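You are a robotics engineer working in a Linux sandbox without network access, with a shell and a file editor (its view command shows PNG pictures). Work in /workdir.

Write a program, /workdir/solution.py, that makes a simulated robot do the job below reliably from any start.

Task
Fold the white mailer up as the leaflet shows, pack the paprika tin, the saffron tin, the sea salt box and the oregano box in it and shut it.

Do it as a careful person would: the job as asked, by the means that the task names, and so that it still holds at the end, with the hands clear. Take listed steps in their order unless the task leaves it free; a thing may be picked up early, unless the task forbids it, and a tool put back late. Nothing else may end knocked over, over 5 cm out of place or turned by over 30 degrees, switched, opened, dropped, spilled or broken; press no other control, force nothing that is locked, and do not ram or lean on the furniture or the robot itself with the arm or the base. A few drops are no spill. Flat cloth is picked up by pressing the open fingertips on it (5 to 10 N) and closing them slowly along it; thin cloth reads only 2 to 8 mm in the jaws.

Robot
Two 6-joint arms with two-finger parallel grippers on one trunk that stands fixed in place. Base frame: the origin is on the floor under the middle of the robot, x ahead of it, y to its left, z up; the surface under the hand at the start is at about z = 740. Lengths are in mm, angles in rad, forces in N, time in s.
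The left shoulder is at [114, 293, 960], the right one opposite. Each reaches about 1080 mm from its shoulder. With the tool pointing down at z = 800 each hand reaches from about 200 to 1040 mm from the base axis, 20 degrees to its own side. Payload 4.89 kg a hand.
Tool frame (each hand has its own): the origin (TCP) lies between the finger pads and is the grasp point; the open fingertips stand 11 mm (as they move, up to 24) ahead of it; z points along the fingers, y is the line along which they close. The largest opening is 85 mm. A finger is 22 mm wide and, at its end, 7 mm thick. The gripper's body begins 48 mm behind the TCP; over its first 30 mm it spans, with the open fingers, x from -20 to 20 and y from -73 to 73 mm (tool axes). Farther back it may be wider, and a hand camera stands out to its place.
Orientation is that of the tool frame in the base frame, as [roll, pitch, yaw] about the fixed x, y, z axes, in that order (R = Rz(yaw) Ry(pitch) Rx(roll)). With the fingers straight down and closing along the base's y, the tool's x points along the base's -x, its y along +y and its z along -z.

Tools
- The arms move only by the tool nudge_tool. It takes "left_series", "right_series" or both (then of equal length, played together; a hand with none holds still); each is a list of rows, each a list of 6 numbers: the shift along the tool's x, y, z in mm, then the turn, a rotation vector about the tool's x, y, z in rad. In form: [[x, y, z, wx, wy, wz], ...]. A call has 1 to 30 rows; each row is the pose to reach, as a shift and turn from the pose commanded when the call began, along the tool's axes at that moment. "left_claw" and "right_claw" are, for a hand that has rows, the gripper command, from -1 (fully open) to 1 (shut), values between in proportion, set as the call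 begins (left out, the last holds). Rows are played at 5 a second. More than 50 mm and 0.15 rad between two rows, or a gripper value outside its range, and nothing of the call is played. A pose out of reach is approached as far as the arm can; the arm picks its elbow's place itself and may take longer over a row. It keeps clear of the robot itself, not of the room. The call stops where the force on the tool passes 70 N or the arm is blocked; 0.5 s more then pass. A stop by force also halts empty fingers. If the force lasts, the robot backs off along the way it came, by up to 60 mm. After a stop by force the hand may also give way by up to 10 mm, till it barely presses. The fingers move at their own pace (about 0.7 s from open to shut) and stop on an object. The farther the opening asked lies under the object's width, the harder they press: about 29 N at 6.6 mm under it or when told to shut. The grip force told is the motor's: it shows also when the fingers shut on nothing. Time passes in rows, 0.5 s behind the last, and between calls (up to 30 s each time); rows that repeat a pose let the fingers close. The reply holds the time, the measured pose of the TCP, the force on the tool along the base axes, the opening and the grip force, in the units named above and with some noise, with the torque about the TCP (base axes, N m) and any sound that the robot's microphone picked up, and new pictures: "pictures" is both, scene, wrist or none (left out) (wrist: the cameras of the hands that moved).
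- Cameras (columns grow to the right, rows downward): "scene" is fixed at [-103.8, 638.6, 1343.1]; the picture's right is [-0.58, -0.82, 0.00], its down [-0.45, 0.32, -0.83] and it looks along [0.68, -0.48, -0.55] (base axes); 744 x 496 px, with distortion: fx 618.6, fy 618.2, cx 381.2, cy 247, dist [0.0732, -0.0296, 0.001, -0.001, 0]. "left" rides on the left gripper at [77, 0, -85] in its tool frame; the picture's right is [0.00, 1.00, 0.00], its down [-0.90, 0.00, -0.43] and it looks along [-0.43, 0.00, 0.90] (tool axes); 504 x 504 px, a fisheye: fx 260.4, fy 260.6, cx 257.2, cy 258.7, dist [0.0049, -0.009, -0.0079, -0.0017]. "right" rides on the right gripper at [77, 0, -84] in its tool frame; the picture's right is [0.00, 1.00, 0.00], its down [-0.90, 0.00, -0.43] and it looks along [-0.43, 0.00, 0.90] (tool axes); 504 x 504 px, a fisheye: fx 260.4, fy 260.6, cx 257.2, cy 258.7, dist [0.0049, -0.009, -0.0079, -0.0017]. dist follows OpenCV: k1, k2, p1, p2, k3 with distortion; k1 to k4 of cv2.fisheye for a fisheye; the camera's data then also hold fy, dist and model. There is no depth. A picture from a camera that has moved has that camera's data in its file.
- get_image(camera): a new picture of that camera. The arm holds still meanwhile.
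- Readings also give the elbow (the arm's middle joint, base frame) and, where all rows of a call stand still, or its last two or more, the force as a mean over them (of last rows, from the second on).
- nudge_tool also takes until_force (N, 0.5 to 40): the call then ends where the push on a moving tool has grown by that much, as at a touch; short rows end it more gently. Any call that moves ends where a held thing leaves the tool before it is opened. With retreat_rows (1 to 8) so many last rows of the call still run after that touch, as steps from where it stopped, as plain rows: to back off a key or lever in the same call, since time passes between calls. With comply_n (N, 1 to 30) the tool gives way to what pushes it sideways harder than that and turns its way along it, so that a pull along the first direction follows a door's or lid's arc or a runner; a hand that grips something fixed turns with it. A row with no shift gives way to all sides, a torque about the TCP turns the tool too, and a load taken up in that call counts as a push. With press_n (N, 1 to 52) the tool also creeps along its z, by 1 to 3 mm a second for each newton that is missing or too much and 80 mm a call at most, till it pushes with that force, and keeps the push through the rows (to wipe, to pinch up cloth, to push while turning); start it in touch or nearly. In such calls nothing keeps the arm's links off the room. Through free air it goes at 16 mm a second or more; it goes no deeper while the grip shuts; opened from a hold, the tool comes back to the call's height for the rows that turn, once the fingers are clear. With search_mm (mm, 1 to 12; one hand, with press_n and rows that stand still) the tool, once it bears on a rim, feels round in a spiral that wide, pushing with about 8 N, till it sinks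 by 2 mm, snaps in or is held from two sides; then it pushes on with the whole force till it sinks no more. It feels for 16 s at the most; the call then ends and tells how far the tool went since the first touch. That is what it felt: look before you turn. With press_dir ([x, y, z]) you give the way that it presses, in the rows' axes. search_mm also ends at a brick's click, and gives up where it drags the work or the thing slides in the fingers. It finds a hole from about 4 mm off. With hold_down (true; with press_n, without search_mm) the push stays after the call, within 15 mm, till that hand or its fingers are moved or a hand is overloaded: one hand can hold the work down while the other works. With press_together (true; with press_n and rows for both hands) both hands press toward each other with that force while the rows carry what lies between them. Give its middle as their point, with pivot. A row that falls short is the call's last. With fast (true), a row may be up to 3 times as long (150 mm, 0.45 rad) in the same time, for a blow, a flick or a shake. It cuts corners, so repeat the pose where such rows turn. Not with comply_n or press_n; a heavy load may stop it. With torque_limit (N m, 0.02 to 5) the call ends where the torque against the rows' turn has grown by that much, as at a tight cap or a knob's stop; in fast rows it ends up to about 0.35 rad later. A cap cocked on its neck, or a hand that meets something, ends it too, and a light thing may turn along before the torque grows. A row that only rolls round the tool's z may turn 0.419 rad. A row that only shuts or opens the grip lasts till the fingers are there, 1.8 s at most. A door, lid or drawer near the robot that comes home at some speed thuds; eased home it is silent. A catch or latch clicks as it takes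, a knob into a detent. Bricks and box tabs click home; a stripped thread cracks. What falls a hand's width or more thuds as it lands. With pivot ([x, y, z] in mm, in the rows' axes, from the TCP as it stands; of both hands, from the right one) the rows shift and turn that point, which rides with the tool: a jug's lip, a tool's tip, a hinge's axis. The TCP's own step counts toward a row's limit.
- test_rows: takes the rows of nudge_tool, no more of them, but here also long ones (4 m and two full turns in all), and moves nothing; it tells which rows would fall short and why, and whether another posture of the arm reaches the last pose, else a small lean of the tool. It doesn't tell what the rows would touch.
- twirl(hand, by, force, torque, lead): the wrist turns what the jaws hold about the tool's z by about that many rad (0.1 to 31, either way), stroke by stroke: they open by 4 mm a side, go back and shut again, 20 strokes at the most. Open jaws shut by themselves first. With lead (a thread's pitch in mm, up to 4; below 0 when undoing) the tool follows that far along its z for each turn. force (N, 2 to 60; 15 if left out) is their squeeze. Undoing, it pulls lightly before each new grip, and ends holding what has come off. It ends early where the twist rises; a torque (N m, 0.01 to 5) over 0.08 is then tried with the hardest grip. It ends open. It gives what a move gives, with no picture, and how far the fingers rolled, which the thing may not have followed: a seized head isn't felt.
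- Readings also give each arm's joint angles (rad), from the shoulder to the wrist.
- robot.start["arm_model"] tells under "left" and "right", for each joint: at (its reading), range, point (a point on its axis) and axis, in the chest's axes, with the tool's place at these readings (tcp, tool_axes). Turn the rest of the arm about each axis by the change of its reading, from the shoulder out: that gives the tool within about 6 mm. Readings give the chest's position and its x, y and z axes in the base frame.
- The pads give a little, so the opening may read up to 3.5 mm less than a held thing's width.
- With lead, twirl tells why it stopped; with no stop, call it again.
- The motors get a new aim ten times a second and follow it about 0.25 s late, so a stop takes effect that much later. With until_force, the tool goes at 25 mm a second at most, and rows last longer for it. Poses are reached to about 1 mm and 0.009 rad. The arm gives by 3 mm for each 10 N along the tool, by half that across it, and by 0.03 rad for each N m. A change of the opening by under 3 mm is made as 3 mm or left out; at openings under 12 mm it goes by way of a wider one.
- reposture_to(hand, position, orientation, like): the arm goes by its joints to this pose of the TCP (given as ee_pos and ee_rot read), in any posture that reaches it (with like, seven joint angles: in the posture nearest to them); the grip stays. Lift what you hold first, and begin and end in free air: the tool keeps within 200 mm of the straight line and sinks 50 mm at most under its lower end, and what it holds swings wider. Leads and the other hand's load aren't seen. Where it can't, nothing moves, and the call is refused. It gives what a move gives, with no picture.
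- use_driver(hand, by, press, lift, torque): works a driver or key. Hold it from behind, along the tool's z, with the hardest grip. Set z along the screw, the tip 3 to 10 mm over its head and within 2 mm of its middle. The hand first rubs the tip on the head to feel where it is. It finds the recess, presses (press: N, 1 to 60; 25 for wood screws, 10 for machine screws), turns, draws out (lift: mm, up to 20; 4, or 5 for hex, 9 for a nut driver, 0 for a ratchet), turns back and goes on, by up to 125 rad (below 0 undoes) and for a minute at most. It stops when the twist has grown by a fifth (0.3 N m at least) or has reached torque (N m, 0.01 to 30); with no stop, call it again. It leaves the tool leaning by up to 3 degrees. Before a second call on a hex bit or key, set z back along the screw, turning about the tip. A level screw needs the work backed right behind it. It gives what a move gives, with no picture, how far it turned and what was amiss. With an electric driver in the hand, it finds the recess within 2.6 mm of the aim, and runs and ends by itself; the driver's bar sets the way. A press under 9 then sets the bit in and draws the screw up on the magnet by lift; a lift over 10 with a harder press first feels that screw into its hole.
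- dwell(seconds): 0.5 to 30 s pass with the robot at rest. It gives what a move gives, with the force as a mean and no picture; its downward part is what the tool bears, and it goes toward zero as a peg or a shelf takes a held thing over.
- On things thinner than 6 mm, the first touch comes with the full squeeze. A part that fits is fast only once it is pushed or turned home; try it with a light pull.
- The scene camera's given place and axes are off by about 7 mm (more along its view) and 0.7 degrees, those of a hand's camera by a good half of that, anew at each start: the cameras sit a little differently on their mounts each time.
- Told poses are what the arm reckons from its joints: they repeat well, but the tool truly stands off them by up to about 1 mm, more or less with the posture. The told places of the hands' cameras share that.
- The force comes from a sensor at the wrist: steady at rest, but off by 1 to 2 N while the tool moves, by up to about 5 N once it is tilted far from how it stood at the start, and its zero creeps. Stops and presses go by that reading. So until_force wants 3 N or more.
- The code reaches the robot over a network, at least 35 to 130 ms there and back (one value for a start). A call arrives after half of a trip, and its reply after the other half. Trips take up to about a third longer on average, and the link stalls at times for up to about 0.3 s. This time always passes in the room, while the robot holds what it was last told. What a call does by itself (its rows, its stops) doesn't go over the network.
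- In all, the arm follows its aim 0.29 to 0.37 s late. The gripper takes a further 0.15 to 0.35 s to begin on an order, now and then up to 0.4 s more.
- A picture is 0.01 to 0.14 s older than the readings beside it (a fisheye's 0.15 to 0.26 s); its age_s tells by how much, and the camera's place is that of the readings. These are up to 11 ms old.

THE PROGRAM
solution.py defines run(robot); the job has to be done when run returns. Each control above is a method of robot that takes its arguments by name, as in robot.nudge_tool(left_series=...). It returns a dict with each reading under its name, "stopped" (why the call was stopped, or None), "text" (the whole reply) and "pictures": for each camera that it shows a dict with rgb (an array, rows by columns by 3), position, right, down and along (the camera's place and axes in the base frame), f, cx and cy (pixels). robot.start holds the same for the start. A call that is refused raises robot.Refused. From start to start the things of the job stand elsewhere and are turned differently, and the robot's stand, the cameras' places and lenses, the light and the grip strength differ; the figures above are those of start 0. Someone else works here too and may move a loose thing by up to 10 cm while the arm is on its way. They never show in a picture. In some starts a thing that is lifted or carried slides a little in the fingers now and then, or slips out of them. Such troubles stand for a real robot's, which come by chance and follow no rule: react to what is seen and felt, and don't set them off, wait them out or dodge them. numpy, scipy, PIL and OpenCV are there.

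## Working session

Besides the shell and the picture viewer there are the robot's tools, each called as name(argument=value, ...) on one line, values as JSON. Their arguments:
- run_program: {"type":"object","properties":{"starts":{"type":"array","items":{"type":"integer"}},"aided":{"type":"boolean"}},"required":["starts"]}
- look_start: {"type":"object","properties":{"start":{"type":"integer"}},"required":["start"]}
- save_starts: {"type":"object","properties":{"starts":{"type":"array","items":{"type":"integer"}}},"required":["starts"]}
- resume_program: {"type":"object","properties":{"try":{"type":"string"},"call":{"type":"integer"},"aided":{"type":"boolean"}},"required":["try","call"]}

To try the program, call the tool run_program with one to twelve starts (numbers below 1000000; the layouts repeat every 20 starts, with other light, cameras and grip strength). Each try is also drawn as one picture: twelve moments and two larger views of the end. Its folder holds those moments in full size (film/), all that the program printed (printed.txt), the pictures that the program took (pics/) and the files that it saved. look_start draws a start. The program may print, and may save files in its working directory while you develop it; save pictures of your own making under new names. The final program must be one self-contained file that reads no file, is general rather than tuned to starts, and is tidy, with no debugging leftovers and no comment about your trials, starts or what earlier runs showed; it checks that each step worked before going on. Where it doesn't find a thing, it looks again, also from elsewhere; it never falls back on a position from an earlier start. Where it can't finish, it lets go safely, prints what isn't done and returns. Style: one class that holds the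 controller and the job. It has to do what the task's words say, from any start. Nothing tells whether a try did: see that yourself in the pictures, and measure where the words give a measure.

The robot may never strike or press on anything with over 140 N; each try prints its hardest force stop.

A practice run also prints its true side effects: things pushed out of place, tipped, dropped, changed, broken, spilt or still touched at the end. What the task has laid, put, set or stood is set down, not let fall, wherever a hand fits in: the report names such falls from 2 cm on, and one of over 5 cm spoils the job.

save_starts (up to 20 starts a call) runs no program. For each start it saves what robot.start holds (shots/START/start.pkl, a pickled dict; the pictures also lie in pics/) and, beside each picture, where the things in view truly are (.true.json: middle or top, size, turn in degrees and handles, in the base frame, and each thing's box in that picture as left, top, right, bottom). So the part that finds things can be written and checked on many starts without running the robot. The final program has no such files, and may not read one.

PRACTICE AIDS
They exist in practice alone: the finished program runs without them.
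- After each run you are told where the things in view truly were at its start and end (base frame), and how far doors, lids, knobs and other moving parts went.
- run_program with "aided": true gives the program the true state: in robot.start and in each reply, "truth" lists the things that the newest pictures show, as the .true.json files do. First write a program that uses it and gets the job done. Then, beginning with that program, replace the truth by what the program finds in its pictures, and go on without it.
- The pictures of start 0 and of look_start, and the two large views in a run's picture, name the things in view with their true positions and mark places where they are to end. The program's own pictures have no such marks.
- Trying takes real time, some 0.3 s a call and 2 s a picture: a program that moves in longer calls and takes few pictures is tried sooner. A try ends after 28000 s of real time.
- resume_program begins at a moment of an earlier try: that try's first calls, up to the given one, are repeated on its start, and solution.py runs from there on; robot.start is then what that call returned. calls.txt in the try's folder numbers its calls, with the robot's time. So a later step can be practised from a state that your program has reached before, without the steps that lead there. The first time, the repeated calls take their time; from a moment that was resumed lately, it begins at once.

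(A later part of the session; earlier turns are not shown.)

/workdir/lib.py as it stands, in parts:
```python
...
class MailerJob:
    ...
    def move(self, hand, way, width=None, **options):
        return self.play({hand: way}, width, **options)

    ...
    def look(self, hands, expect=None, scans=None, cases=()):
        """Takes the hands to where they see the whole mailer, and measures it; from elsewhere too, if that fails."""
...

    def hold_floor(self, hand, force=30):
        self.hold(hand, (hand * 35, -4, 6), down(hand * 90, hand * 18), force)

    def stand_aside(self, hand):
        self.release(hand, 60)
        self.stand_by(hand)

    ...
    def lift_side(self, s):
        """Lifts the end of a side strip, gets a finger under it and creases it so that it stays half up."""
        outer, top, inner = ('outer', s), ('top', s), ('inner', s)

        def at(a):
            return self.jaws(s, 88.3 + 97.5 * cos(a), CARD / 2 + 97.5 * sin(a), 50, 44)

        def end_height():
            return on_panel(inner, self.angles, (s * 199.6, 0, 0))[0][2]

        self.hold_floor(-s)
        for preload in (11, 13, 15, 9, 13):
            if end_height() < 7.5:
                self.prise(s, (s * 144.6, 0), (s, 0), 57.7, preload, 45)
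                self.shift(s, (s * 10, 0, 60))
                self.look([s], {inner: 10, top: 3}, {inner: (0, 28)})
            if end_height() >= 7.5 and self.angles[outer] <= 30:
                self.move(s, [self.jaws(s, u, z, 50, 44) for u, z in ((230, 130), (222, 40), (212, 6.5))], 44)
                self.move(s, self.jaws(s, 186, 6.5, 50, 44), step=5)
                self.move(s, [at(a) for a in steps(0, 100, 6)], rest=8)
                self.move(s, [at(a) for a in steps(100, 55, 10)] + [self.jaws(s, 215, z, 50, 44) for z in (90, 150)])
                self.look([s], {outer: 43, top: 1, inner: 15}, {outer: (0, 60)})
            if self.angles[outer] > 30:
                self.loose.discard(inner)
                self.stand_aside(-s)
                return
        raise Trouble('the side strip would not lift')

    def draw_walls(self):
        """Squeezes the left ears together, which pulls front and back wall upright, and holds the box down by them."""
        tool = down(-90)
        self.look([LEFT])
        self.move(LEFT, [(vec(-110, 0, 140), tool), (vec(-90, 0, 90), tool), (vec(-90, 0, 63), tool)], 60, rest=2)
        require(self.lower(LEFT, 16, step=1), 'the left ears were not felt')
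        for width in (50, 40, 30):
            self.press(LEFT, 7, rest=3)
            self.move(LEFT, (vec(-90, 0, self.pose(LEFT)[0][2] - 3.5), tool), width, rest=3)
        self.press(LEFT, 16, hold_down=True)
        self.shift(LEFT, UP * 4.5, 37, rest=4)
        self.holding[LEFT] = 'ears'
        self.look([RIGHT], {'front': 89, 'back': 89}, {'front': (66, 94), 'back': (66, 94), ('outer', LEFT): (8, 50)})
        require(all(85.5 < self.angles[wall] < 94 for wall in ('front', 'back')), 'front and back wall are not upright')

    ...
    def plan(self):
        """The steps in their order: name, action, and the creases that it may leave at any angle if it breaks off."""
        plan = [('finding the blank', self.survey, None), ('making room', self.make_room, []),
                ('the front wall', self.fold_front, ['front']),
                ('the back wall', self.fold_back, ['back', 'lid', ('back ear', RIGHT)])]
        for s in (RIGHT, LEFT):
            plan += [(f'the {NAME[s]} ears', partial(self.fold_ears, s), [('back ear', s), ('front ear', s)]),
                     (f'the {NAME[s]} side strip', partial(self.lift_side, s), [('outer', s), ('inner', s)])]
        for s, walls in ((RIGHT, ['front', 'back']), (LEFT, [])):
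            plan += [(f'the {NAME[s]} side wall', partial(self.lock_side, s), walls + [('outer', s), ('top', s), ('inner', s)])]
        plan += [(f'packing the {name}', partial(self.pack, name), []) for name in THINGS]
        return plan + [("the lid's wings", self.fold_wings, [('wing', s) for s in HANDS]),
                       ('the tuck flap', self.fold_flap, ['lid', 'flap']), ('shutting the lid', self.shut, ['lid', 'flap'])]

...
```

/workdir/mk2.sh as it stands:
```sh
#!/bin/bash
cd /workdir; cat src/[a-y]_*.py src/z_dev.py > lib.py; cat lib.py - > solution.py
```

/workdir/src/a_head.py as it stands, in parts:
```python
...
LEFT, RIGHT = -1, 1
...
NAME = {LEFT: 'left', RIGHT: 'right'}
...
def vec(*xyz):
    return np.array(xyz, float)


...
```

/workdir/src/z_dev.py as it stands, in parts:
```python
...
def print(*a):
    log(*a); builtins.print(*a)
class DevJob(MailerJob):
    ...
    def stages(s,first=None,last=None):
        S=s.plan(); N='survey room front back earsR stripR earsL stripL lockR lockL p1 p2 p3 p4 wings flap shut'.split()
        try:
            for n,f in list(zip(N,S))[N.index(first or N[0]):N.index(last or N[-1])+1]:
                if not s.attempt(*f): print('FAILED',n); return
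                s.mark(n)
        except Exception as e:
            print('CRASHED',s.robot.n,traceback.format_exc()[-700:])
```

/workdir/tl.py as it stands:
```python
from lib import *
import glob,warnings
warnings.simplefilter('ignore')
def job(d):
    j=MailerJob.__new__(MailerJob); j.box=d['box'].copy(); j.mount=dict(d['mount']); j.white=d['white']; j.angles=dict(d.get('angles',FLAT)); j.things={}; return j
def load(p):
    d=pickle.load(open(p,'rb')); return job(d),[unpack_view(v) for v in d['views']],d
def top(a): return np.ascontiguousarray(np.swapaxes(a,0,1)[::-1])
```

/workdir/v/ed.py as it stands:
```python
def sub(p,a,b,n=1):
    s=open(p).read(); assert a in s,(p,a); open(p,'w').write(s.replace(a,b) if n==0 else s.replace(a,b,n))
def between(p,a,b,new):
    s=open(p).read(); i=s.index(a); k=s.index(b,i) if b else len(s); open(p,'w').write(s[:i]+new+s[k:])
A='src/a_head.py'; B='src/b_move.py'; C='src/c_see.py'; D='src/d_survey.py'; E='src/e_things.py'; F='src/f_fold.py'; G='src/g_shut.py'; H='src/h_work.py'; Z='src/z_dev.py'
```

run_program(starts=[8,3,4,5,6,9], aided=true)

```text
start 8: the program ran to its end; ended at 869 s after 404 calls; force stops 0; side effects: none; picture: runs/070_start8/film.png
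truly, at the start (base frame, mm): white mailer middle [484.0, -50.0, 741.0], turned -131.0 degrees; paprika tin middle [327.0, 63.0, 749.0], turned 48.0 degrees; white mailer inside top [487.0, -53.0, 743.0], turned -131.0 degrees; saffron tin middle [309.0, -327.0, 748.0], turned -10.0 degrees; sea salt box middle [321.0, -240.0, 749.0], turned 108.0 degrees; oregano box middle [398.0, 167.0, 749.0], turned 46.0 degrees; white mailer right lid wing middle [537.0, -225.0, 741.0], turned to 0.0 degrees (shut 90.0, open 0.0); white mailer right back ear middle [471.0, -181.0, 741.0], turned to 0.0 degrees (shut 90.0, open 0.0); white mailer tuck flap middle [655.0, -200.0, 741.0], turned to -0.0 degrees (shut 90.0, open 0.0); white mailer lid middle [600.0, -152.0, 741.0], turned to -0.0 degrees (shut 90.0, open 0.0); white mailer right inner wall middle [369.0, -181.0, 741.0], turned to -0.0 degrees (shut 90.0, open 0.0); white mailer right wall top middle [388.0, -159.0, 741.0], turned to -0.0 degrees (shut 90.0, open 0.0); white mailer right outer wall middle [408.0, -137.0, 741.0], turned to -0.0 degrees (shut 90.0, open 0.0); white mailer left front ear middle [497.0, 81.0, 741.0], turned to -0.0 degrees (shut 90.0, open 0.0); white mailer back wall middle [543.0, -102.0, 741.0], turned to -0.0 degrees (shut 90.0, open 0.0); white mailer left inner wall middle [599.0, 80.0, 741.0], turned to -0.0 degrees (shut 90.0, open 0.0)
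truly, at the end (base frame, mm): white mailer left wall top middle [447.0, 86.0, 794.0], turned to 94.5 degrees (shut 90.0, open 0.0); white mailer right wall top middle [446.0, -84.0, 794.0], turned to 94.9 degrees (shut 90.0, open 0.0); white mailer lid middle [447.0, 1.0, 792.0], turned to 91.4 degrees (shut 90.0, open 0.0); white mailer left lid wing middle [448.0, 77.0, 773.0], turned to 92.8 degrees (shut 90.0, open 0.0); white mailer right lid wing middle [447.0, -75.0, 773.0], turned to 93.9 degrees (shut 90.0, open 0.0); white mailer left inner wall middle [447.0, 82.0, 768.0], turned to 84.7 degrees (shut 90.0, open 0.0); white mailer left outer wall middle [447.0, 90.0, 768.0], turned to 89.5 degrees (shut 90.0, open 0.0); white mailer right inner wall middle [446.0, -80.0, 768.0], turned to 84.3 degrees (shut 90.0, open 0.0); white mailer right outer wall middle [446.0, -87.0, 768.0], turned to 89.5 degrees (shut 90.0, open 0.0); white mailer front wall middle [395.0, 1.0, 768.0], turned to 89.2 degrees (shut 90.0, open 0.0); white mailer tuck flap middle [398.0, 1.0, 767.0], turned to 88.1 degrees (shut 90.0, open 0.0); white mailer back wall middle [498.0, 1.0, 768.0], turned to 91.3 degrees (shut 90.0, open 0.0); mailer leaflet middle [815.0, -12.0, 873.0], turned -92.0 degrees
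truly, parts that move: white mailer right lid wing turns from 90 (shut) to 0 (open) degrees: 0 at the start, 0 to 171.3 on the way, 93.9 at the end; white mailer right back ear turns from 90 (shut) to 0 (open) degrees: 0 at the start, -11.6 to 143.6 on the way, 89.4 at the end; white mailer tuck flap turns from 90 (shut) to 0 (open) degrees: -0 at the start, -0.5 to 119.7 on the way, 88.1 at the end; white mailer lid turns from 90 (shut) to 0 (open) degrees: -0 at the start, -53.5 to 91.4 on the way, 91.4 at the end; white mailer right inner wall turns from 90 (shut) to 0 (open) degrees: -0 at the start, -0 to 108.5 on the way, 84.3 at the end; white mailer right wall top turns from 90 (shut) to 0 (open) degrees: -0 at the start, -0 to 98.8 on the way, 94.9 at the end; white mailer right outer wall turns from 90 (shut) to 0 (open) degrees: -0 at the start, -0.1 to 90.5 on the way, 89.5 at the end; white mailer left front ear turns from 90 (shut) to 0 (open) degrees: -0 at the start, -0 to 144.4 on the way, 89.4 at the end
84 fold_front/stand_up/prise OFF right 7.4 [ 14. -95.  37.] [  4. -21.  14.]
DONE

start 3: the program ran to its end; ended at 980 s after 435 calls; force stops 0; side effects: none; picture: runs/070_start3/film.png
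truly, at the start (base frame, mm): white mailer middle [526.0, -101.0, 741.0], turned 52.0 degrees; paprika tin middle [316.0, 283.0, 749.0], turned 40.0 degrees; white mailer inside top [522.0, -98.0, 743.0], turned 52.0 degrees; saffron tin middle [347.0, -370.0, 748.0], turned -82.0 degrees; sea salt box middle [472.0, -383.0, 749.0], turned 75.0 degrees; oregano box middle [538.0, 238.0, 749.0], turned -67.0 degrees; white mailer left front ear middle [521.0, -233.0, 741.0], turned to -0.0 degrees (shut 90.0, open 0.0); white mailer left wall top middle [437.0, -216.0, 741.0], turned to -0.0 degrees (shut 90.0, open 0.0); white mailer left inner wall middle [419.0, -239.0, 741.0], turned to -0.0 degrees (shut 90.0, open 0.0); white mailer left outer wall middle [455.0, -192.0, 741.0], turned to -0.0 degrees (shut 90.0, open 0.0); white mailer front wall middle [587.0, -148.0, 741.0], turned to 0.0 degrees (shut 90.0, open 0.0); white mailer right inner wall middle [632.0, 37.0, 741.0], turned to -0.0 degrees (shut 90.0, open 0.0); white mailer right wall top middle [614.0, 14.0, 741.0], turned to -0.0 degrees (shut 90.0, open 0.0); white mailer right back ear middle [530.0, 31.0, 741.0], turned to 0.0 degrees (shut 90.0, open 0.0); white mailer left back ear middle [399.0, -139.0, 741.0], turned to 0.0 degrees (shut 90.0, open 0.0); white mailer right lid wing middle [461.0, 70.0, 741.0], turned to 0.0 degrees (shut 90.0, open 0.0)
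truly, at the end (base frame, mm): white mailer left wall top middle [465.0, 84.0, 794.0], turned to 94.7 degrees (shut 90.0, open 0.0); white mailer right wall top middle [469.0, -86.0, 794.0], turned to 94.9 degrees (shut 90.0, open 0.0); white mailer lid middle [468.0, -1.0, 792.0], turned to 91.5 degrees (shut 90.0, open 0.0); white mailer left lid wing middle [466.0, 74.0, 773.0], turned to 94.4 degrees (shut 90.0, open 0.0); white mailer right lid wing middle [470.0, -76.0, 773.0], turned to 94.9 degrees (shut 90.0, open 0.0); white mailer left inner wall middle [465.0, 80.0, 768.0], turned to 84.5 degrees (shut 90.0, open 0.0); white mailer left outer wall middle [464.0, 87.0, 768.0], turned to 89.5 degrees (shut 90.0, open 0.0); white mailer right inner wall middle [469.0, -82.0, 768.0], turned to 84.3 degrees (shut 90.0, open 0.0); white mailer right outer wall middle [470.0, -90.0, 768.0], turned to 89.5 degrees (shut 90.0, open 0.0); white mailer front wall middle [415.0, -3.0, 768.0], turned to 89.3 degrees (shut 90.0, open 0.0); white mailer tuck flap middle [418.0, -3.0, 767.0], turned to 88.0 degrees (shut 90.0, open 0.0); white mailer back wall middle [518.0, 0.0, 768.0], turned to 91.1 degrees (shut 90.0, open 0.0); mailer leaflet middle [833.0, -3.0, 873.0], turned -90.0 degrees
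truly, parts that move: white mailer left front ear turns from 90 (shut) to 0 (open) degrees: -0 at the start, -0 to 146 on the way, 89.4 at the end; white mailer left wall top turns from 90 (shut) to 0 (open) degrees: -0 at the start, -0 to 98.6 on the way, 94.7 at the end; white mailer left inner wall turns from 90 (shut) to 0 (open) degrees: -0 at the start, -0 to 99.1 on the way, 84.5 at the end; white mailer left outer wall turns from 90 (shut) to 0 (open) degrees: -0 at the start, -0.1 to 90.5 on the way, 89.5 at the end; white mailer front wall turns from 90 (shut) to 0 (open) degrees: 0 at the start, 0 to 132.6 on the way, 89.3 at the end; white mailer right inner wall turns from 90 (shut) to 0 (open) degrees: -0 at the start, -0 to 98.4 on the way, 84.3 at the end; white mailer right wall top turns from 90 (shut) to 0 (open) degrees: -0 at the start, -0.1 to 98.9 on the way, 94.9 at the end; white mailer right back ear turns from 90 (shut) to 0 (open) degrees: 0 at the start, -11.8 to 143.3 on the way, 89.4 at the end
298 pack pick saffron tin False [324. 275. -90.] 75.2
318 pack/pick/pick/carry STOP stopped in row 5 (right hand): the held thing left the tool; the commanded pose is now the measured 
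320 pack pick saffron tin False [274. 410.   0.] 54.0
344 pack/pick/pick/carry STOP stopped in row 5 (right hand): the held thing left the tool; the commanded pose is now the measured 
346 pack pick sea salt box False [436. 474.   0.] 58.4
DONE

start 4: the program ran to its end; ended at 955 s after 423 calls; force stops 0; side effects: none; picture: runs/070_start4/film.png
truly, at the start (base frame, mm): white mailer middle [483.0, -97.0, 741.0], turned -58.0 degrees; paprika tin middle [514.0, 173.0, 749.0], turned -94.0 degrees; white mailer inside top [486.0, -95.0, 743.0], turned -58.0 degrees; saffron tin middle [390.0, -323.0, 748.0], turned -54.0 degrees; sea salt box middle [639.0, -319.0, 749.0], turned -96.0 degrees; oregano box middle [467.0, 314.0, 749.0], turned 80.0 degrees; white mailer right inner wall middle [575.0, -245.0, 741.0], turned to -0.0 degrees (shut 90.0, open 0.0); white mailer right wall top middle [560.0, -220.0, 741.0], turned to -0.0 degrees (shut 90.0, open 0.0); white mailer right front ear middle [475.0, -229.0, 741.0], turned to -0.0 degrees (shut 90.0, open 0.0); white mailer right outer wall middle [544.0, -195.0, 741.0], turned to -0.0 degrees (shut 90.0, open 0.0); white mailer left lid wing middle [564.0, 66.0, 741.0], turned to 0.0 degrees (shut 90.0, open 0.0); white mailer left back ear middle [491.0, 34.0, 741.0], turned to 0.0 degrees (shut 90.0, open 0.0); white mailer right back ear middle [605.0, -148.0, 741.0], turned to 0.0 degrees (shut 90.0, open 0.0); white mailer lid middle [614.0, -16.0, 741.0], turned to -0.0 degrees (shut 90.0, open 0.0); white mailer tuck flap middle [676.0, 23.0, 741.0], turned to -0.0 degrees (shut 90.0, open 0.0); white mailer left wall top middle [406.0, 25.0, 741.0], turned to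 -0.0 degrees (shut 90.0, open 0.0)
truly, at the end (base frame, mm): white mailer left wall top middle [459.0, 83.0, 794.0], turned to 94.4 degrees (shut 90.0, open 0.0); white mailer right wall top middle [466.0, -87.0, 794.0], turned to 94.9 degrees (shut 90.0, open 0.0); white mailer lid middle [463.0, -2.0, 792.0], turned to 91.3 degrees (shut 90.0, open 0.0); white mailer left lid wing middle [460.0, 75.0, 773.0], turned to 92.1 degrees (shut 90.0, open 0.0); white mailer right lid wing middle [466.0, -78.0, 773.0], turned to 92.8 degrees (shut 90.0, open 0.0); white mailer left inner wall middle [459.0, 80.0, 768.0], turned to 84.9 degrees (shut 90.0, open 0.0); white mailer left outer wall middle [459.0, 87.0, 768.0], turned to 89.5 degrees (shut 90.0, open 0.0); white mailer right inner wall middle [466.0, -83.0, 768.0], turned to 84.3 degrees (shut 90.0, open 0.0); white mailer right outer wall middle [466.0, -90.0, 768.0], turned to 89.5 degrees (shut 90.0, open 0.0); white mailer front wall middle [411.0, -4.0, 768.0], turned to 89.1 degrees (shut 90.0, open 0.0); white mailer tuck flap middle [414.0, -4.0, 767.0], turned to 88.2 degrees (shut 90.0, open 0.0); white mailer back wall middle [513.0, 0.0, 768.0], turned to 91.3 degrees (shut 90.0, open 0.0); mailer leaflet middle [842.0, -12.0, 873.0], turned -81.0 degrees
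truly, parts that move: white mailer right inner wall turns from 90 (shut) to 0 (open) degrees: -0 at the start, -0 to 98.8 on the way, 84.3 at the end; white mailer right wall top turns from 90 (shut) to 0 (open) degrees: -0 at the start, -0 to 98.8 on the way, 94.9 at the end; white mailer right front ear turns from 90 (shut) to 0 (open) degrees: -0 at the start, -0.3 to 148 on the way, 89.4 at the end; white mailer right outer wall turns from 90 (shut) to 0 (open) degrees: -0 at the start, -0.1 to 90.5 on the way, 89.5 at the end; white mailer left lid wing turns from 90 (shut) to 0 (open) degrees: 0 at the start, -0.2 to 169.1 on the way, 92.1 at the end; white mailer left back ear turns from 90 (shut) to 0 (open) degrees: 0 at the start, 0 to 144 on the way, 89.4 at the end; white mailer right back ear turns from 90 (shut) to 0 (open) degrees: 0 at the start, -11.6 to 142.8 on the way, 89.4 at the end; white mailer lid turns from 90 (shut) to 0 (open) degrees: -0 at the start, -50.3 to 91.3 on the way, 91.3 at the end
95 fold_front/stand_up q=0.60 box=1,463,2 ERR[ 0.  -1.4 -0.1] F=82(79)
106 fold_back/stand_up q=0.63 box=1,464,2 RBe=68
127 fold_back q=0.78 box=2,465,2 ERR[ 0.   1.2 -0.1] B=77(73) lid=-32(-27) RBe=8
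Trouble with the right side wall: front and back wall are not upright.
  at 213 [] 
412 shut/tuck q=0.82 box=2,465,3 ERR[ 0.5 -3.1 -0.2] lid=34 T=82
DONE

start 5: the program ran to its end; ended at 853 s after 392 calls; force stops 0; side effects: none; picture: runs/070_start5/film.png
truly, at the start (base frame, mm): white mailer middle [484.0, -52.0, 741.0], turned -105.0 degrees; paprika tin middle [471.0, 355.0, 749.0], turned -150.0 degrees; white mailer inside top [488.0, -53.0, 743.0], turned -105.0 degrees; saffron tin middle [396.0, -334.0, 748.0], turned -162.0 degrees; sea salt box middle [498.0, -296.0, 749.0], turned -43.0 degrees; oregano box middle [620.0, 182.0, 749.0], turned -131.0 degrees; white mailer left inner wall middle [529.0, 115.0, 741.0], turned to -0.0 degrees (shut 90.0, open 0.0); white mailer left wall top middle [522.0, 87.0, 741.0], turned to -0.0 degrees (shut 90.0, open 0.0); white mailer left outer wall middle [514.0, 59.0, 741.0], turned to -0.0 degrees (shut 90.0, open 0.0); white mailer left front ear middle [438.0, 71.0, 741.0], turned to -0.0 degrees (shut 90.0, open 0.0); white mailer left back ear middle [586.0, 31.0, 741.0], turned to 0.0 degrees (shut 90.0, open 0.0); white mailer left lid wing middle [659.0, 0.0, 741.0], turned to 0.0 degrees (shut 90.0, open 0.0); white mailer front wall middle [409.0, -32.0, 741.0], turned to 0.0 degrees (shut 90.0, open 0.0); white mailer back wall middle [560.0, -73.0, 741.0], turned to -0.0 degrees (shut 90.0, open 0.0); white mailer lid middle [633.0, -93.0, 741.0], turned to -0.0 degrees (shut 90.0, open 0.0); white mailer right lid wing middle [609.0, -186.0, 741.0], turned to 0.0 degrees (shut 90.0, open 0.0)
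truly, at the end (base frame, mm): white mailer left wall top middle [520.0, 85.0, 794.0], turned to 94.4 degrees (shut 90.0, open 0.0); white mailer right wall top middle [523.0, -85.0, 794.0], turned to 94.9 degrees (shut 90.0, open 0.0); white mailer lid middle [522.0, 0.0, 792.0], turned to 91.4 degrees (shut 90.0, open 0.0); white mailer left lid wing middle [521.0, 76.0, 773.0], turned to 92.3 degrees (shut 90.0, open 0.0); white mailer right lid wing middle [523.0, -76.0, 773.0], turned to 92.9 degrees (shut 90.0, open 0.0); white mailer left inner wall middle [520.0, 81.0, 768.0], turned to 84.8 degrees (shut 90.0, open 0.0); white mailer left outer wall middle [520.0, 89.0, 768.0], turned to 89.5 degrees (shut 90.0, open 0.0); white mailer right inner wall middle [523.0, -81.0, 768.0], turned to 84.3 degrees (shut 90.0, open 0.0); white mailer right outer wall middle [523.0, -88.0, 768.0], turned to 89.5 degrees (shut 90.0, open 0.0); white mailer front wall middle [470.0, -1.0, 768.0], turned to 89.2 degrees (shut 90.0, open 0.0); white mailer tuck flap middle [473.0, -1.0, 767.0], turned to 88.1 degrees (shut 90.0, open 0.0); white mailer back wall middle [572.0, 1.0, 768.0], turned to 91.2 degrees (shut 90.0, open 0.0); mailer leaflet middle [890.0, -115.0, 873.0], turned -104.0 degrees
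truly, parts that move: white mailer left inner wall turns from 90 (shut) to 0 (open) degrees: -0 at the start, -0 to 108.7 on the way, 84.8 at the end; white mailer left wall top turns from 90 (shut) to 0 (open) degrees: -0 at the start, -0 to 98.6 on the way, 94.4 at the end; white mailer left outer wall turns from 90 (shut) to 0 (open) degrees: -0 at the start, -0.1 to 90.5 on the way, 89.5 at the end; white mailer left front ear turns from 90 (shut) to 0 (open) degrees: -0 at the start, -0 to 147 on the way, 89.4 at the end; white mailer left back ear turns from 90 (shut) to 0 (open) degrees: 0 at the start, 0 to 144.1 on the way, 89.4 at the end; white mailer left lid wing turns from 90 (shut) to 0 (open) degrees: 0 at the start, 0 to 169.1 on the way, 92.3 at the end; white mailer front wall turns from 90 (shut) to 0 (open) degrees: 0 at the start, 0 to 131.4 on the way, 89.2 at the end; white mailer back wall turns from 90 (shut) to 0 (open) degrees: -0 at the start, -0 to 133 on the way, 91.2 at the end
DONE

start 6: the program ran to its end; ended at 930 s after 437 calls; force stops 0; side effects: none; picture: runs/070_start6/film.png
truly, at the start (base frame, mm): white mailer middle [510.0, 165.0, 741.0], turned -93.0 degrees; paprika tin middle [683.0, 343.0, 749.0], turned 15.0 degrees; white mailer inside top [514.0, 164.0, 743.0], turned -93.0 degrees; saffron tin middle [511.0, -145.0, 748.0], turned 78.0 degrees; sea salt box middle [588.0, -286.0, 749.0], turned 52.0 degrees; oregano box middle [519.0, 418.0, 749.0], turned -26.0 degrees; white mailer left inner wall middle [518.0, 338.0, 741.0], turned to -0.0 degrees (shut 90.0, open 0.0); white mailer left wall top middle [517.0, 309.0, 741.0], turned to -0.0 degrees (shut 90.0, open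 0.0); white mailer left back ear middle [592.0, 268.0, 741.0], turned to 0.0 degrees (shut 90.0, open 0.0); white mailer left outer wall middle [515.0, 279.0, 741.0], turned to -0.0 degrees (shut 90.0, open 0.0); white mailer left lid wing middle [670.0, 253.0, 741.0], turned to 0.0 degrees (shut 90.0, open 0.0); white mailer left front ear middle [438.0, 275.0, 741.0], turned to -0.0 degrees (shut 90.0, open 0.0); white mailer right inner wall middle [502.0, -9.0, 741.0], turned to -0.0 degrees (shut 90.0, open 0.0); white mailer right wall top middle [504.0, 20.0, 741.0], turned to -0.0 degrees (shut 90.0, open 0.0); white mailer right outer wall middle [505.0, 50.0, 741.0], turned to -0.0 degrees (shut 90.0, open 0.0); mailer leaflet middle [886.0, 219.0, 873.0], turned -88.0 degrees
truly, at the end (base frame, mm): white mailer right wall top middle [525.0, -85.0, 794.0], turned to 94.9 degrees (shut 90.0, open 0.0); white mailer left wall top middle [524.0, 85.0, 794.0], turned to 94.6 degrees (shut 90.0, open 0.0); white mailer lid middle [525.0, 0.0, 792.0], turned to 91.5 degrees (shut 90.0, open 0.0); white mailer right lid wing middle [526.0, -75.0, 773.0], turned to 93.9 degrees (shut 90.0, open 0.0); white mailer left lid wing middle [525.0, 77.0, 773.0], turned to 91.6 degrees (shut 90.0, open 0.0); white mailer right inner wall middle [525.0, -81.0, 768.0], turned to 84.3 degrees (shut 90.0, open 0.0); white mailer left inner wall middle [524.0, 82.0, 768.0], turned to 84.6 degrees (shut 90.0, open 0.0); white mailer right outer wall middle [525.0, -88.0, 768.0], turned to 89.5 degrees (shut 90.0, open 0.0); white mailer left outer wall middle [524.0, 89.0, 768.0], turned to 89.5 degrees (shut 90.0, open 0.0); white mailer front wall middle [473.0, 0.0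, 768.0], turned to 89.3 degrees (shut 90.0, open 0.0); white mailer tuck flap middle [476.0, 0.0, 767.0], turned to 88.0 degrees (shut 90.0, open 0.0); white mailer back wall middle [576.0, 1.0, 768.0], turned to 91.1 degrees (shut 90.0, open 0.0); mailer leaflet middle [886.0, 219.0, 873.0], turned -88.0 degrees
truly, parts that move: white mailer left inner wall turns from 90 (shut) to 0 (open) degrees: -0 at the start, -0 to 109.4 on the way, 84.6 at the end; white mailer left wall top turns from 90 (shut) to 0 (open) degrees: -0 at the start, -0 to 99.3 on the way, 94.6 at the end; white mailer left back ear turns from 90 (shut) to 0 (open) degrees: 0 at the start, 0 to 144.6 on the way, 89.4 at the end; white mailer left outer wall turns from 90 (shut) to 0 (open) degrees: -0 at the start, -0.1 to 90.5 on the way, 89.5 at the end; white mailer left lid wing turns from 90 (shut) to 0 (open) degrees: 0 at the start, -0.2 to 168.9 on the way, 91.6 at the end; white mailer left front ear turns from 90 (shut) to 0 (open) degrees: -0 at the start, -0 to 146.9 on the way, 89.4 at the end; white mailer right inner wall turns from 90 (shut) to 0 (open) degrees: -0 at the start, -0 to 106.4 on the way, 84.3 at the end; white mailer right wall top turns from 90 (shut) to 0 (open) degrees: -0 at the start, -0 to 98.9 on the way, 94.9 at the end
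27 make_room/park/carry STOP stopped in row 4 (right hand): the held thing left the tool; the commanded pose is now the measured 
297 pack/put_in/glance q=0.64 box=-2,527,1 ERR[-1.5  0.2 -0.4]
313 pack/put_in/carry STOP stopped in row 5 (right hand): the held thing left the tool; the commanded pose is now the measured 
322 packed saffron tin False [267. 164.] -1 (array([268., 157.,   8.]), -1)
374 pack/put_in/glance q=0.64 box=-3,527,1 ERR[-2.3  0.4 -0.3]
DONE

start 9: the program ran to its end; ended at 841 s after 381 calls; force stops 0; side effects: none; picture: runs/070_start9/film.png
truly, at the start (base frame, mm): white mailer middle [537.0, 98.0, 741.0], turned -94.0 degrees; paprika tin middle [496.0, 457.0, 749.0], turned 2.0 degrees; white mailer inside top [541.0, 97.0, 743.0], turned -94.0 degrees; saffron tin middle [468.0, -190.0, 748.0], turned 79.0 degrees; sea salt box middle [644.0, -163.0, 749.0], turned 106.0 degrees; oregano box middle [632.0, 428.0, 749.0], turned 28.0 degrees; white mailer right inner wall middle [526.0, -76.0, 741.0], turned to -0.0 degrees (shut 90.0, open 0.0); white mailer right wall top middle [528.0, -47.0, 741.0], turned to -0.0 degrees (shut 90.0, open 0.0); white mailer right outer wall middle [530.0, -17.0, 741.0], turned to -0.0 degrees (shut 90.0, open 0.0); white mailer left inner wall middle [548.0, 271.0, 741.0], turned to -0.0 degrees (shut 90.0, open 0.0); white mailer right back ear middle [607.0, -14.0, 741.0], turned to 0.0 degrees (shut 90.0, open 0.0); white mailer left wall top middle [546.0, 242.0, 741.0], turned to -0.0 degrees (shut 90.0, open 0.0); white mailer right front ear middle [454.0, -5.0, 741.0], turned to -0.0 degrees (shut 90.0, open 0.0); white mailer left outer wall middle [544.0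, 213.0, 741.0], turned to -0.0 degrees (shut 90.0, open 0.0); white mailer right lid wing middle [686.0, -8.0, 741.0], turned to 0.0 degrees (shut 90.0, open 0.0); white mailer left front ear middle [467.0, 210.0, 741.0], turned to -0.0 degrees (shut 90.0, open 0.0)
truly, at the end (base frame, mm): white mailer middle [525.0, 0.0, 741.0], turned -90.0 degrees; white mailer left wall top middle [525.0, 85.0, 794.0], turned to 94.7 degrees (shut 90.0, open 0.0); white mailer right wall top middle [526.0, -85.0, 794.0], turned to 94.8 degrees (shut 90.0, open 0.0); white mailer lid middle [526.0, 0.0, 792.0], turned to 91.3 degrees (shut 90.0, open 0.0); white mailer left lid wing middle [526.0, 74.0, 773.0], turned to 97.9 degrees (shut 90.0, open 0.0); white mailer right lid wing middle [526.0, -75.0, 773.0], turned to 95.9 degrees (shut 90.0, open 0.0); white mailer left inner wall middle [525.0, 81.0, 768.0], turned to 84.5 degrees (shut 90.0, open 0.0); white mailer left outer wall middle [525.0, 89.0, 768.0], turned to 89.5 degrees (shut 90.0, open 0.0); white mailer right inner wall middle [526.0, -81.0, 768.0], turned to 84.4 degrees (shut 90.0, open 0.0); white mailer right outer wall middle [526.0, -89.0, 768.0], turned to 89.5 degrees (shut 90.0, open 0.0); white mailer front wall middle [474.0, 0.0, 768.0], turned to 89.1 degrees (shut 90.0, open 0.0); white mailer tuck flap middle [477.0, 0.0, 767.0], turned to 88.2 degrees (shut 90.0, open 0.0); white mailer back wall middle [576.0, 0.0, 768.0], turned to 91.3 degrees (shut 90.0, open 0.0); mailer leaflet middle [927.0, 72.0, 873.0], turned -100.0 degrees
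truly, parts that move: white mailer right inner wall turns from 90 (shut) to 0 (open) degrees: -0 at the start, -0 to 109.7 on the way, 84.4 at the end; white mailer right wall top turns from 90 (shut) to 0 (open) degrees: -0 at the start, -0 to 98.5 on the way, 94.8 at the end; white mailer right outer wall turns from 90 (shut) to 0 (open) degrees: -0 at the start, -0.1 to 90.5 on the way, 89.5 at the end; white mailer left inner wall turns from 90 (shut) to 0 (open) degrees: -0 at the start, -0 to 109.7 on the way, 84.5 at the end; white mailer right back ear turns from 90 (shut) to 0 (open) degrees: 0 at the start, -12.4 to 143.3 on the way, 89.4 at the end; white mailer left wall top turns from 90 (shut) to 0 (open) degrees: -0 at the start, -0 to 98.8 on the way, 94.7 at the end; white mailer right front ear turns from 90 (shut) to 0 (open) degrees: -0 at the start, -0 to 146.2 on the way, 89.4 at the end; white mailer left outer wall turns from 90 (shut) to 0 (open) degrees: -0 at the start, -0.1 to 90.5 on the way, 89.5 at the end
DONE
```

```bash
cd /workdir; grep -v "^==" runs/070_start4/log.txt | cut -c1-170; grep -h draw_walls runs/07*/log.txt runs/066*/log.txt | cut -c1-150
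```

```text
26 make_room/park pick saffron tin True [323. 388. -54.] 36.0
38 make_room/park pick oregano box True [-315.  468.   79.] 39.6
50 make_room/park pick paprika tin True [-172.  513.   86.] 40.0
57 make_room/review q=1.00 box=98,482,32 ERR[ 1.1 -1.3  0. ]
67 slide [ 98. 482.  32.] [  0. 456.   0.] moved
70 make_room/review q=0.99 box=1,458,1 ERR[ 0.9 -1.2 -0.2]
78 make_room/pin_blank/hold q=0.74 box=0,458,1 ERR[-0.  -1.4 -0.1]
95 fold_front/stand_up q=0.60 box=1,463,2 ERR[ 0.  -1.4 -0.1] F=82(79)
106 fold_back/stand_up q=0.63 box=1,464,2 RBe=68
114 fold_back/hold q=0.67 box=1,464,2 ERR[ 0.3  1.2 -0.1]
127 fold_back q=0.78 box=2,465,2 ERR[ 0.   1.2 -0.1] B=77(73) lid=-32(-27) RBe=8
135 fold_ears/hold_floor/hold q=0.87 box=2,462,2 ERR[ 0.5 -1.4 -0.1] B=73 lid=-28
144 fold_ears q=0.87 box=2,462,2 ERR[ 0.4 -1.5 -0.2] F=76 RBe=78 RFe=81
154 lift_side q=0.88 box=1,463,2 Ri=10
161 lift_side q=0.88 box=1,463,1 lid=-30(-27) Ro=44 Ri=16
170 fold_ears/hold_floor/hold q=0.89 box=1,463,2 lid=-27
179 fold_ears q=0.90 box=1,464,2 LBe=78 LFe=81
188 lift_side q=0.91 box=1,464,2 Li=10
195 lift_side q=0.90 box=1,464,2 Lo=44 Li=16
200 lock_side/draw_walls q=0.93 box=1,464,2
213 lock_side/draw_walls q=0.84 box=1,463,2 F=86 B=84 Lo=24 Ro=38
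Trouble with the right side wall: front and back wall are not upright.
  at 213 [] 
{'LFe': 80, 'LBe': 76, 'Lo': 24, 'Lt': 1, 'Li': 15, 'Lw': 0, 'F': 85, 'B': 84, 'lid': -27, 'Rw': 0, 'T': 0, 'Ri': 15}
224  q=0.93 box=1,463,2 F=80 B=73 Ri=15
227 lock_side/draw_walls q=0.93 box=1,463,2
240 lock_side/draw_walls q=0.85 box=1,463,2 ERR[ 0.4 -1.3 -0.3] F=90 B=90 Lo=12 Rt=-1 RBe=85 RFe=85
253 lock_side/roll_side heard: click
261 seat level True
266 lock_side q=0.89 box=1,463,2 Lo=16 LFe=76 Ro=89 Rt=94 Ri=85 RBe=89 RFe=89
273 lock_side/hold_floor/hold q=0.80 box=1,464,2
293 t_side/seat_side/lower/shift heard: click
295 seat level True
300 lock_side q=0.81 box=1,464,2 Lo=88 LBe=89 LFe=90
308 pack pick paprika tin True [-264.  652.    0.] 40.0
310 pack/put_in/glance q=0.87 box=0,464,2
317 packed paprika tin True [-25.  -0.] -2 (array([-25.,  -1.,  12.]), 2)
325 pack pick saffron tin True [324. 352.   0.] 36.0
327 pack/put_in/glance q=0.84 box=2,464,2
334 packed saffron tin True [29. -1.] -2 (array([29., -0., 11.]), 2)
342 pack pick sea salt box True [320. 637.  84.] 40.0
344 pack/put_in/glance q=0.84 box=1,465,2
351 packed sea salt box True [30. -1.] -2 (array([29.,  1., 29.]), 2)
359 pack pick oregano box True [-315.  560.    0.] 39.6
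361 pack/put_in/glance q=0.86 box=0,464,2
368 packed oregano box True [-25.   1.] -2 (array([-26.,  -0.,  31.]), 2)
371 fold_wings q=0.77 box=1,464,2
388 fold_wings q=0.81 box=1,467,2 Lw=92 Rw=92
395 fold_flap/hold_wall/hold q=0.81 box=2,467,2
405 fold_flap q=0.84 box=2,468,3 lid=-25 T=56
412 shut/tuck q=0.82 box=2,465,3 ERR[ 0.5 -3.1 -0.2] lid=34 T=82
423 shut q=0.81 box=2,461,2
204 lock_side/draw_walls q=0.92 box=2,465,1
217 lock_side/draw_walls q=0.77 box=2,466,1 F=89 B=89 Lo=33 LFe=83 Ro=38 RBe=83 RFe=85
200 lock_side/draw_walls q=0.93 box=1,464,2
213 lock_side/draw_walls q=0.84 box=1,463,2 F=86 B=84 Lo=24 Ro=38
227 lock_side/draw_walls q=0.93 box=1,463,2
240 lock_side/draw_walls q=0.85 box=1,463,2 ERR[ 0.4 -1.3 -0.3] F=90 B=90 Lo=12 Rt=-1 RBe=85 RFe=85
197 lock_side/draw_walls q=0.92 box=1,523,-0
210 lock_side/draw_walls q=0.72 box=1,523,-0 F=89 B=87 Lo=29 Ro=41 RBe=85 RFe=88
214 lock_side/draw_walls q=0.93 box=-0,526,0
227 lock_side/draw_walls q=0.83 box=-1,526,0 F=88 B=89 Lo=30 Ro=36 RBe=82 RFe=83
198 lock_side/draw_walls q=0.94 box=1,450,-0
211 lock_side/draw_walls q=0.86 box=2,449,-0 F=88 B=89 Lo=21 Ro=38 RBe=84 RFe=83
187 lock_side/draw_walls q=0.96 box=0,526,0
200 lock_side/draw_walls q=0.82 box=-0,526,1 F=89 B=89 Lo=21 LBe=92(80) Ro=38 RBe=85 RFe=84
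196 k_sides/lock_side/draw_walls q=0.83 box=-1,463,1 F=88 B=88 Lo=34 Ro=37
209 k_sides/lock_side/draw_walls q=0.82 box=-1,524,0 F=90 B=90 Lo=15 LFe=77 Ro=39 RBe=84 RFe=85
238 k_sides/lock_side/draw_walls q=0.81 box=1,470,-1 F=88 B=88 Lo=31 Ro=37 RBe=82
214 k_sides/lock_side/draw_walls q=0.90 box=-0,571,-0 F=89 B=89 Lo=21 Ro=39 RBe=83
211 k_sides/lock_side/draw_walls q=0.85 box=1,448,-0 F=86 B=86 Lo=30 Ro=36
```

View /workdir/runs/070_start4/film.png

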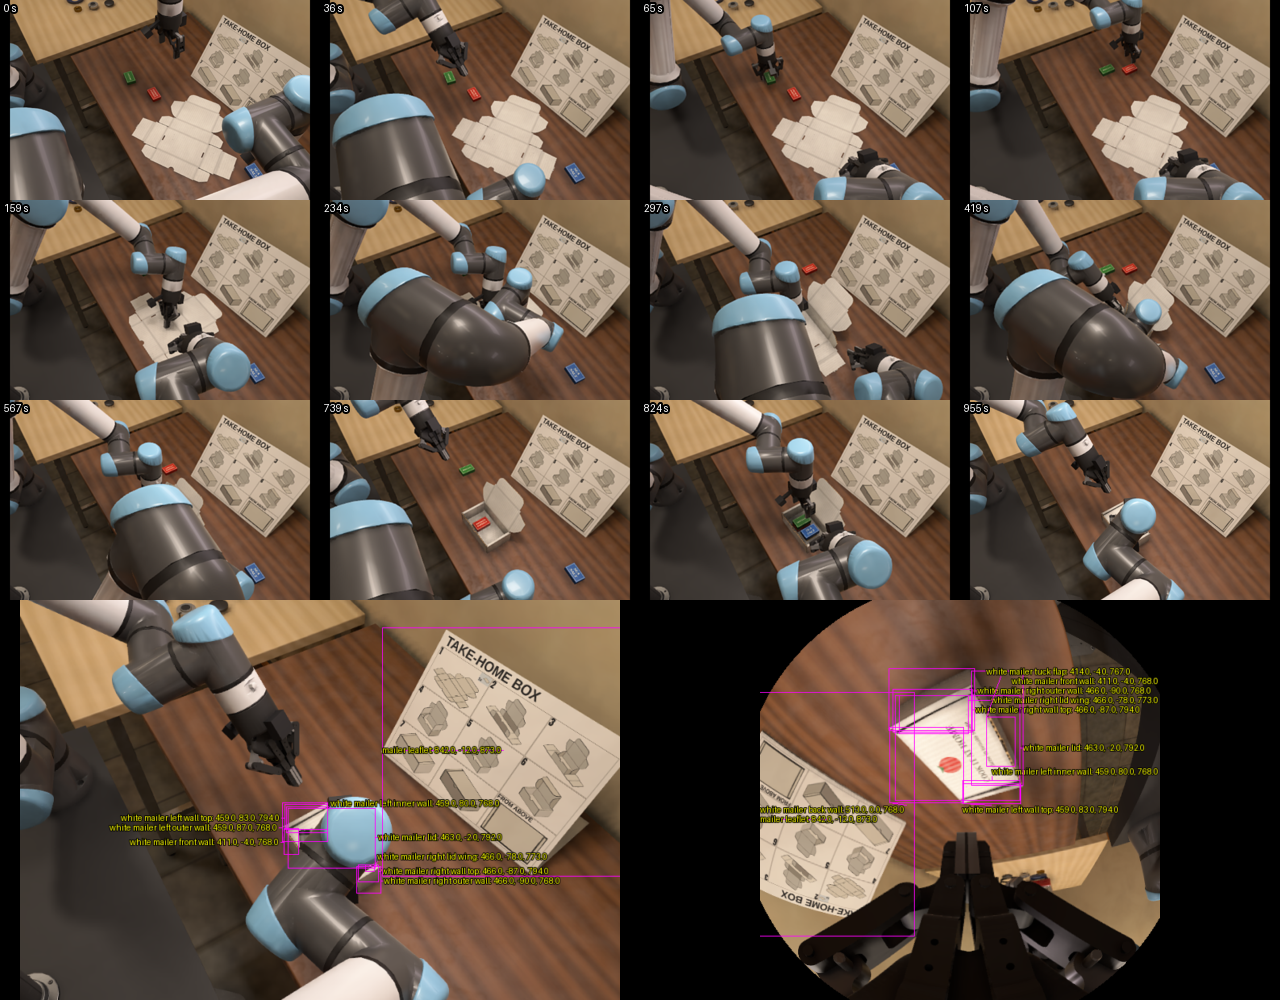

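```bash
cd /workdir && ls *.png v/*.png 2>/dev/null | grep -i leaf; ls runs/070_start4/film; python3 - <<'EOF'
import cv2,numpy as np
im=cv2.imread('runs/070_start4/film/'+sorted(__import__('os').listdir('runs/070_start4/film'))[3]); print(im.shape)
h,w=im.shape[:2]; k=w/300
src=np.float32([[865,15],[950,85],[897,135],[820,70]])
src=(np.float32([[(446-20)/600*w,(630-600)/400*h],[(619-20)/600*w+12,(755-600)/400*h+8],[(523-20)/600*w,(873-600)/400*h],[(383-20)/600*w,(741-600)/400*h]]))
M=cv2.getPerspectiveTransform(src,np.float32([[30,30],[1000,30],[1000,830],[30,830]]))
cv2.imwrite('v/leaf_now.png',cv2.warpPerspective(im,M,(1040,860),flags=cv2.INTER_CUBIC))
EOF
```

```text
00_0s.png
01_36s.png
02_65s.png
03_107s.png
04_159s.png
05_234s.png
06_297s.png
07_419s.png
08_567s.png
09_739s.png
10_824s.png
11_955s.png
(400, 640, 3)
```

View /workdir/v/leaf_now.png

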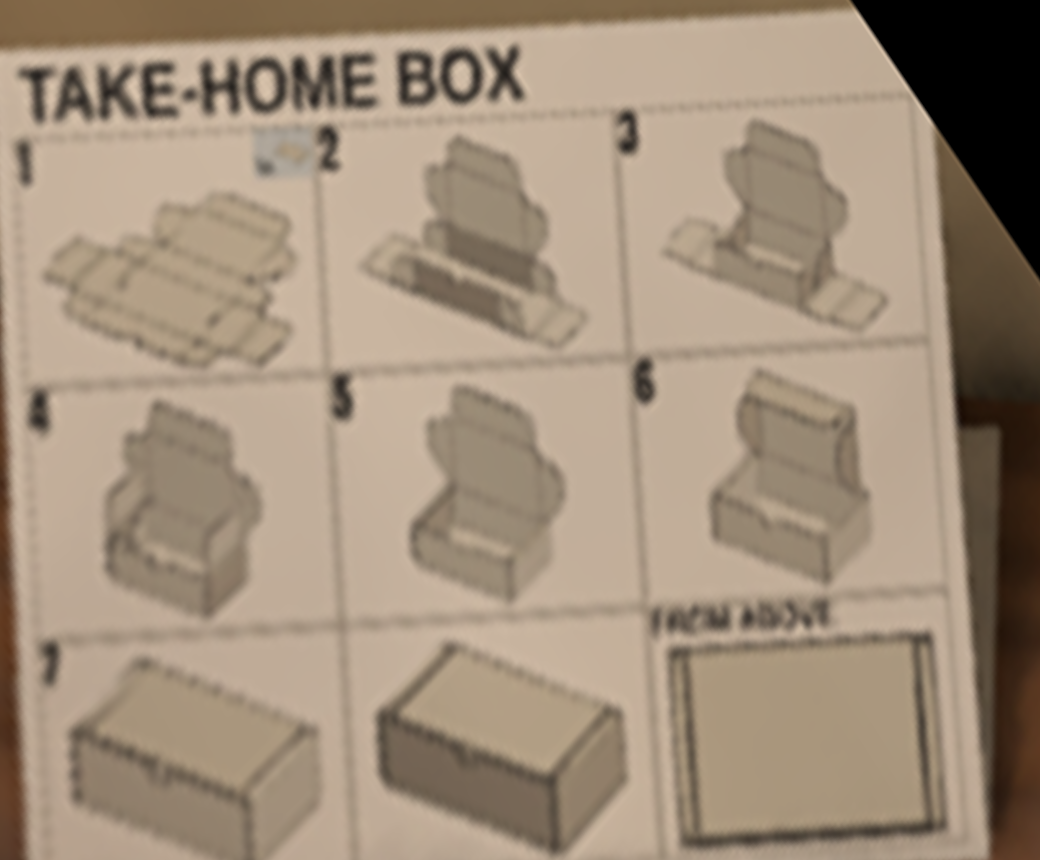

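```bash
cd /workdir && python3 - <<'EOF'
exec(open('v/ed.py').read())
sub(H,"""        for s in (RIGHT, LEFT):
            plan += [(f'the {NAME[s]} ears', partial(self.fold_ears, s), [('back ear', s), ('front ear', s)]),
                     (f'the {NAME[s]} side strip', partial(self.lift_side, s), [('outer', s), ('inner', s)])]
""","""        for s in (RIGHT, LEFT):
            plan += [(f'the {NAME[s]} ears', partial(self.fold_ears, s), [('back ear', s), ('front ear', s)])]
        for s in (LEFT, RIGHT):
            plan += [(f'the {NAME[s]} side strip', partial(self.lift_side, s), [('outer', s), ('inner', s)])]
""")
sub(F,"""                self.loose.discard(inner)
                self.stand_aside(-s)
""","""                self.loose.discard(inner)
""")
sub(F,"""    def hold_floor(self, hand, force=30):
""","""    def hold_floor(self, hand, force=30):
        if -hand in self.holding:
            self.stand_aside(-hand)
""")
sub(F,"""        self.look([LEFT])
        self.move(LEFT, [(vec(-110""","""        if LEFT in self.holding:
            self.stand_aside(LEFT)
        self.look([LEFT])
        self.move(LEFT, [(vec(-110""")
sub(Z,"earsR stripR earsL stripL","earsR earsL stripL stripR")
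EOF
./mk2.sh <<'EOF'
def run(robot): DevJob(robot).stages()
EOF
cat t6.py; python3 t6.py v/o.png 070_start4 095
```

```text
"""t6.py out run m... : overlays at the true angles"""
import sys
from tl import *
def overlay(j,v,sc=3,half=105):
    n,flat,px,nor,_=j.rims(v,j.box,j.angles); off,found=j.find_edges(v,px,nor,2)
    c=j.project(v,to_table(j.box,vec(0,20,45))); x0,y0=np.clip((c-half).astype(int),0,504-2*half)
    im=np.clip(v['rgb'][y0:y0+2*half,x0:x0+2*half,::-1]*1.15,0,255).astype(np.uint8); im=cv2.resize(im,None,fx=sc,fy=sc,interpolation=cv2.INTER_CUBIC)
    for p,o,f in zip(px,off,found):
        q=((p-(x0,y0)+.5)*sc).astype(int); cv2.circle(im,tuple(map(int,q)),1,(0,200,0) if f and abs(o)<=1 else (0,0,255),-1)
    return im
if __name__=='__main__':
    out,run=sys.argv[1:3]; run=glob.glob(f'runs/{run}*')[0]; rows=[]
    for m in sys.argv[3:]:
        j,V,d=load(f'{run}/m{m}.pkl'); j.angles.update(d['A']); j.box=d['tb']
        print(m,round(j.agreement(V),2),[round(j.agreement([v]),2) for v in V]); rows.append(np.hstack([overlay(j,v) for v in V]))
    cv2.imwrite(out,np.vstack(rows))
095 0.66 [np.float64(0.77), np.float64(0.63)]
```

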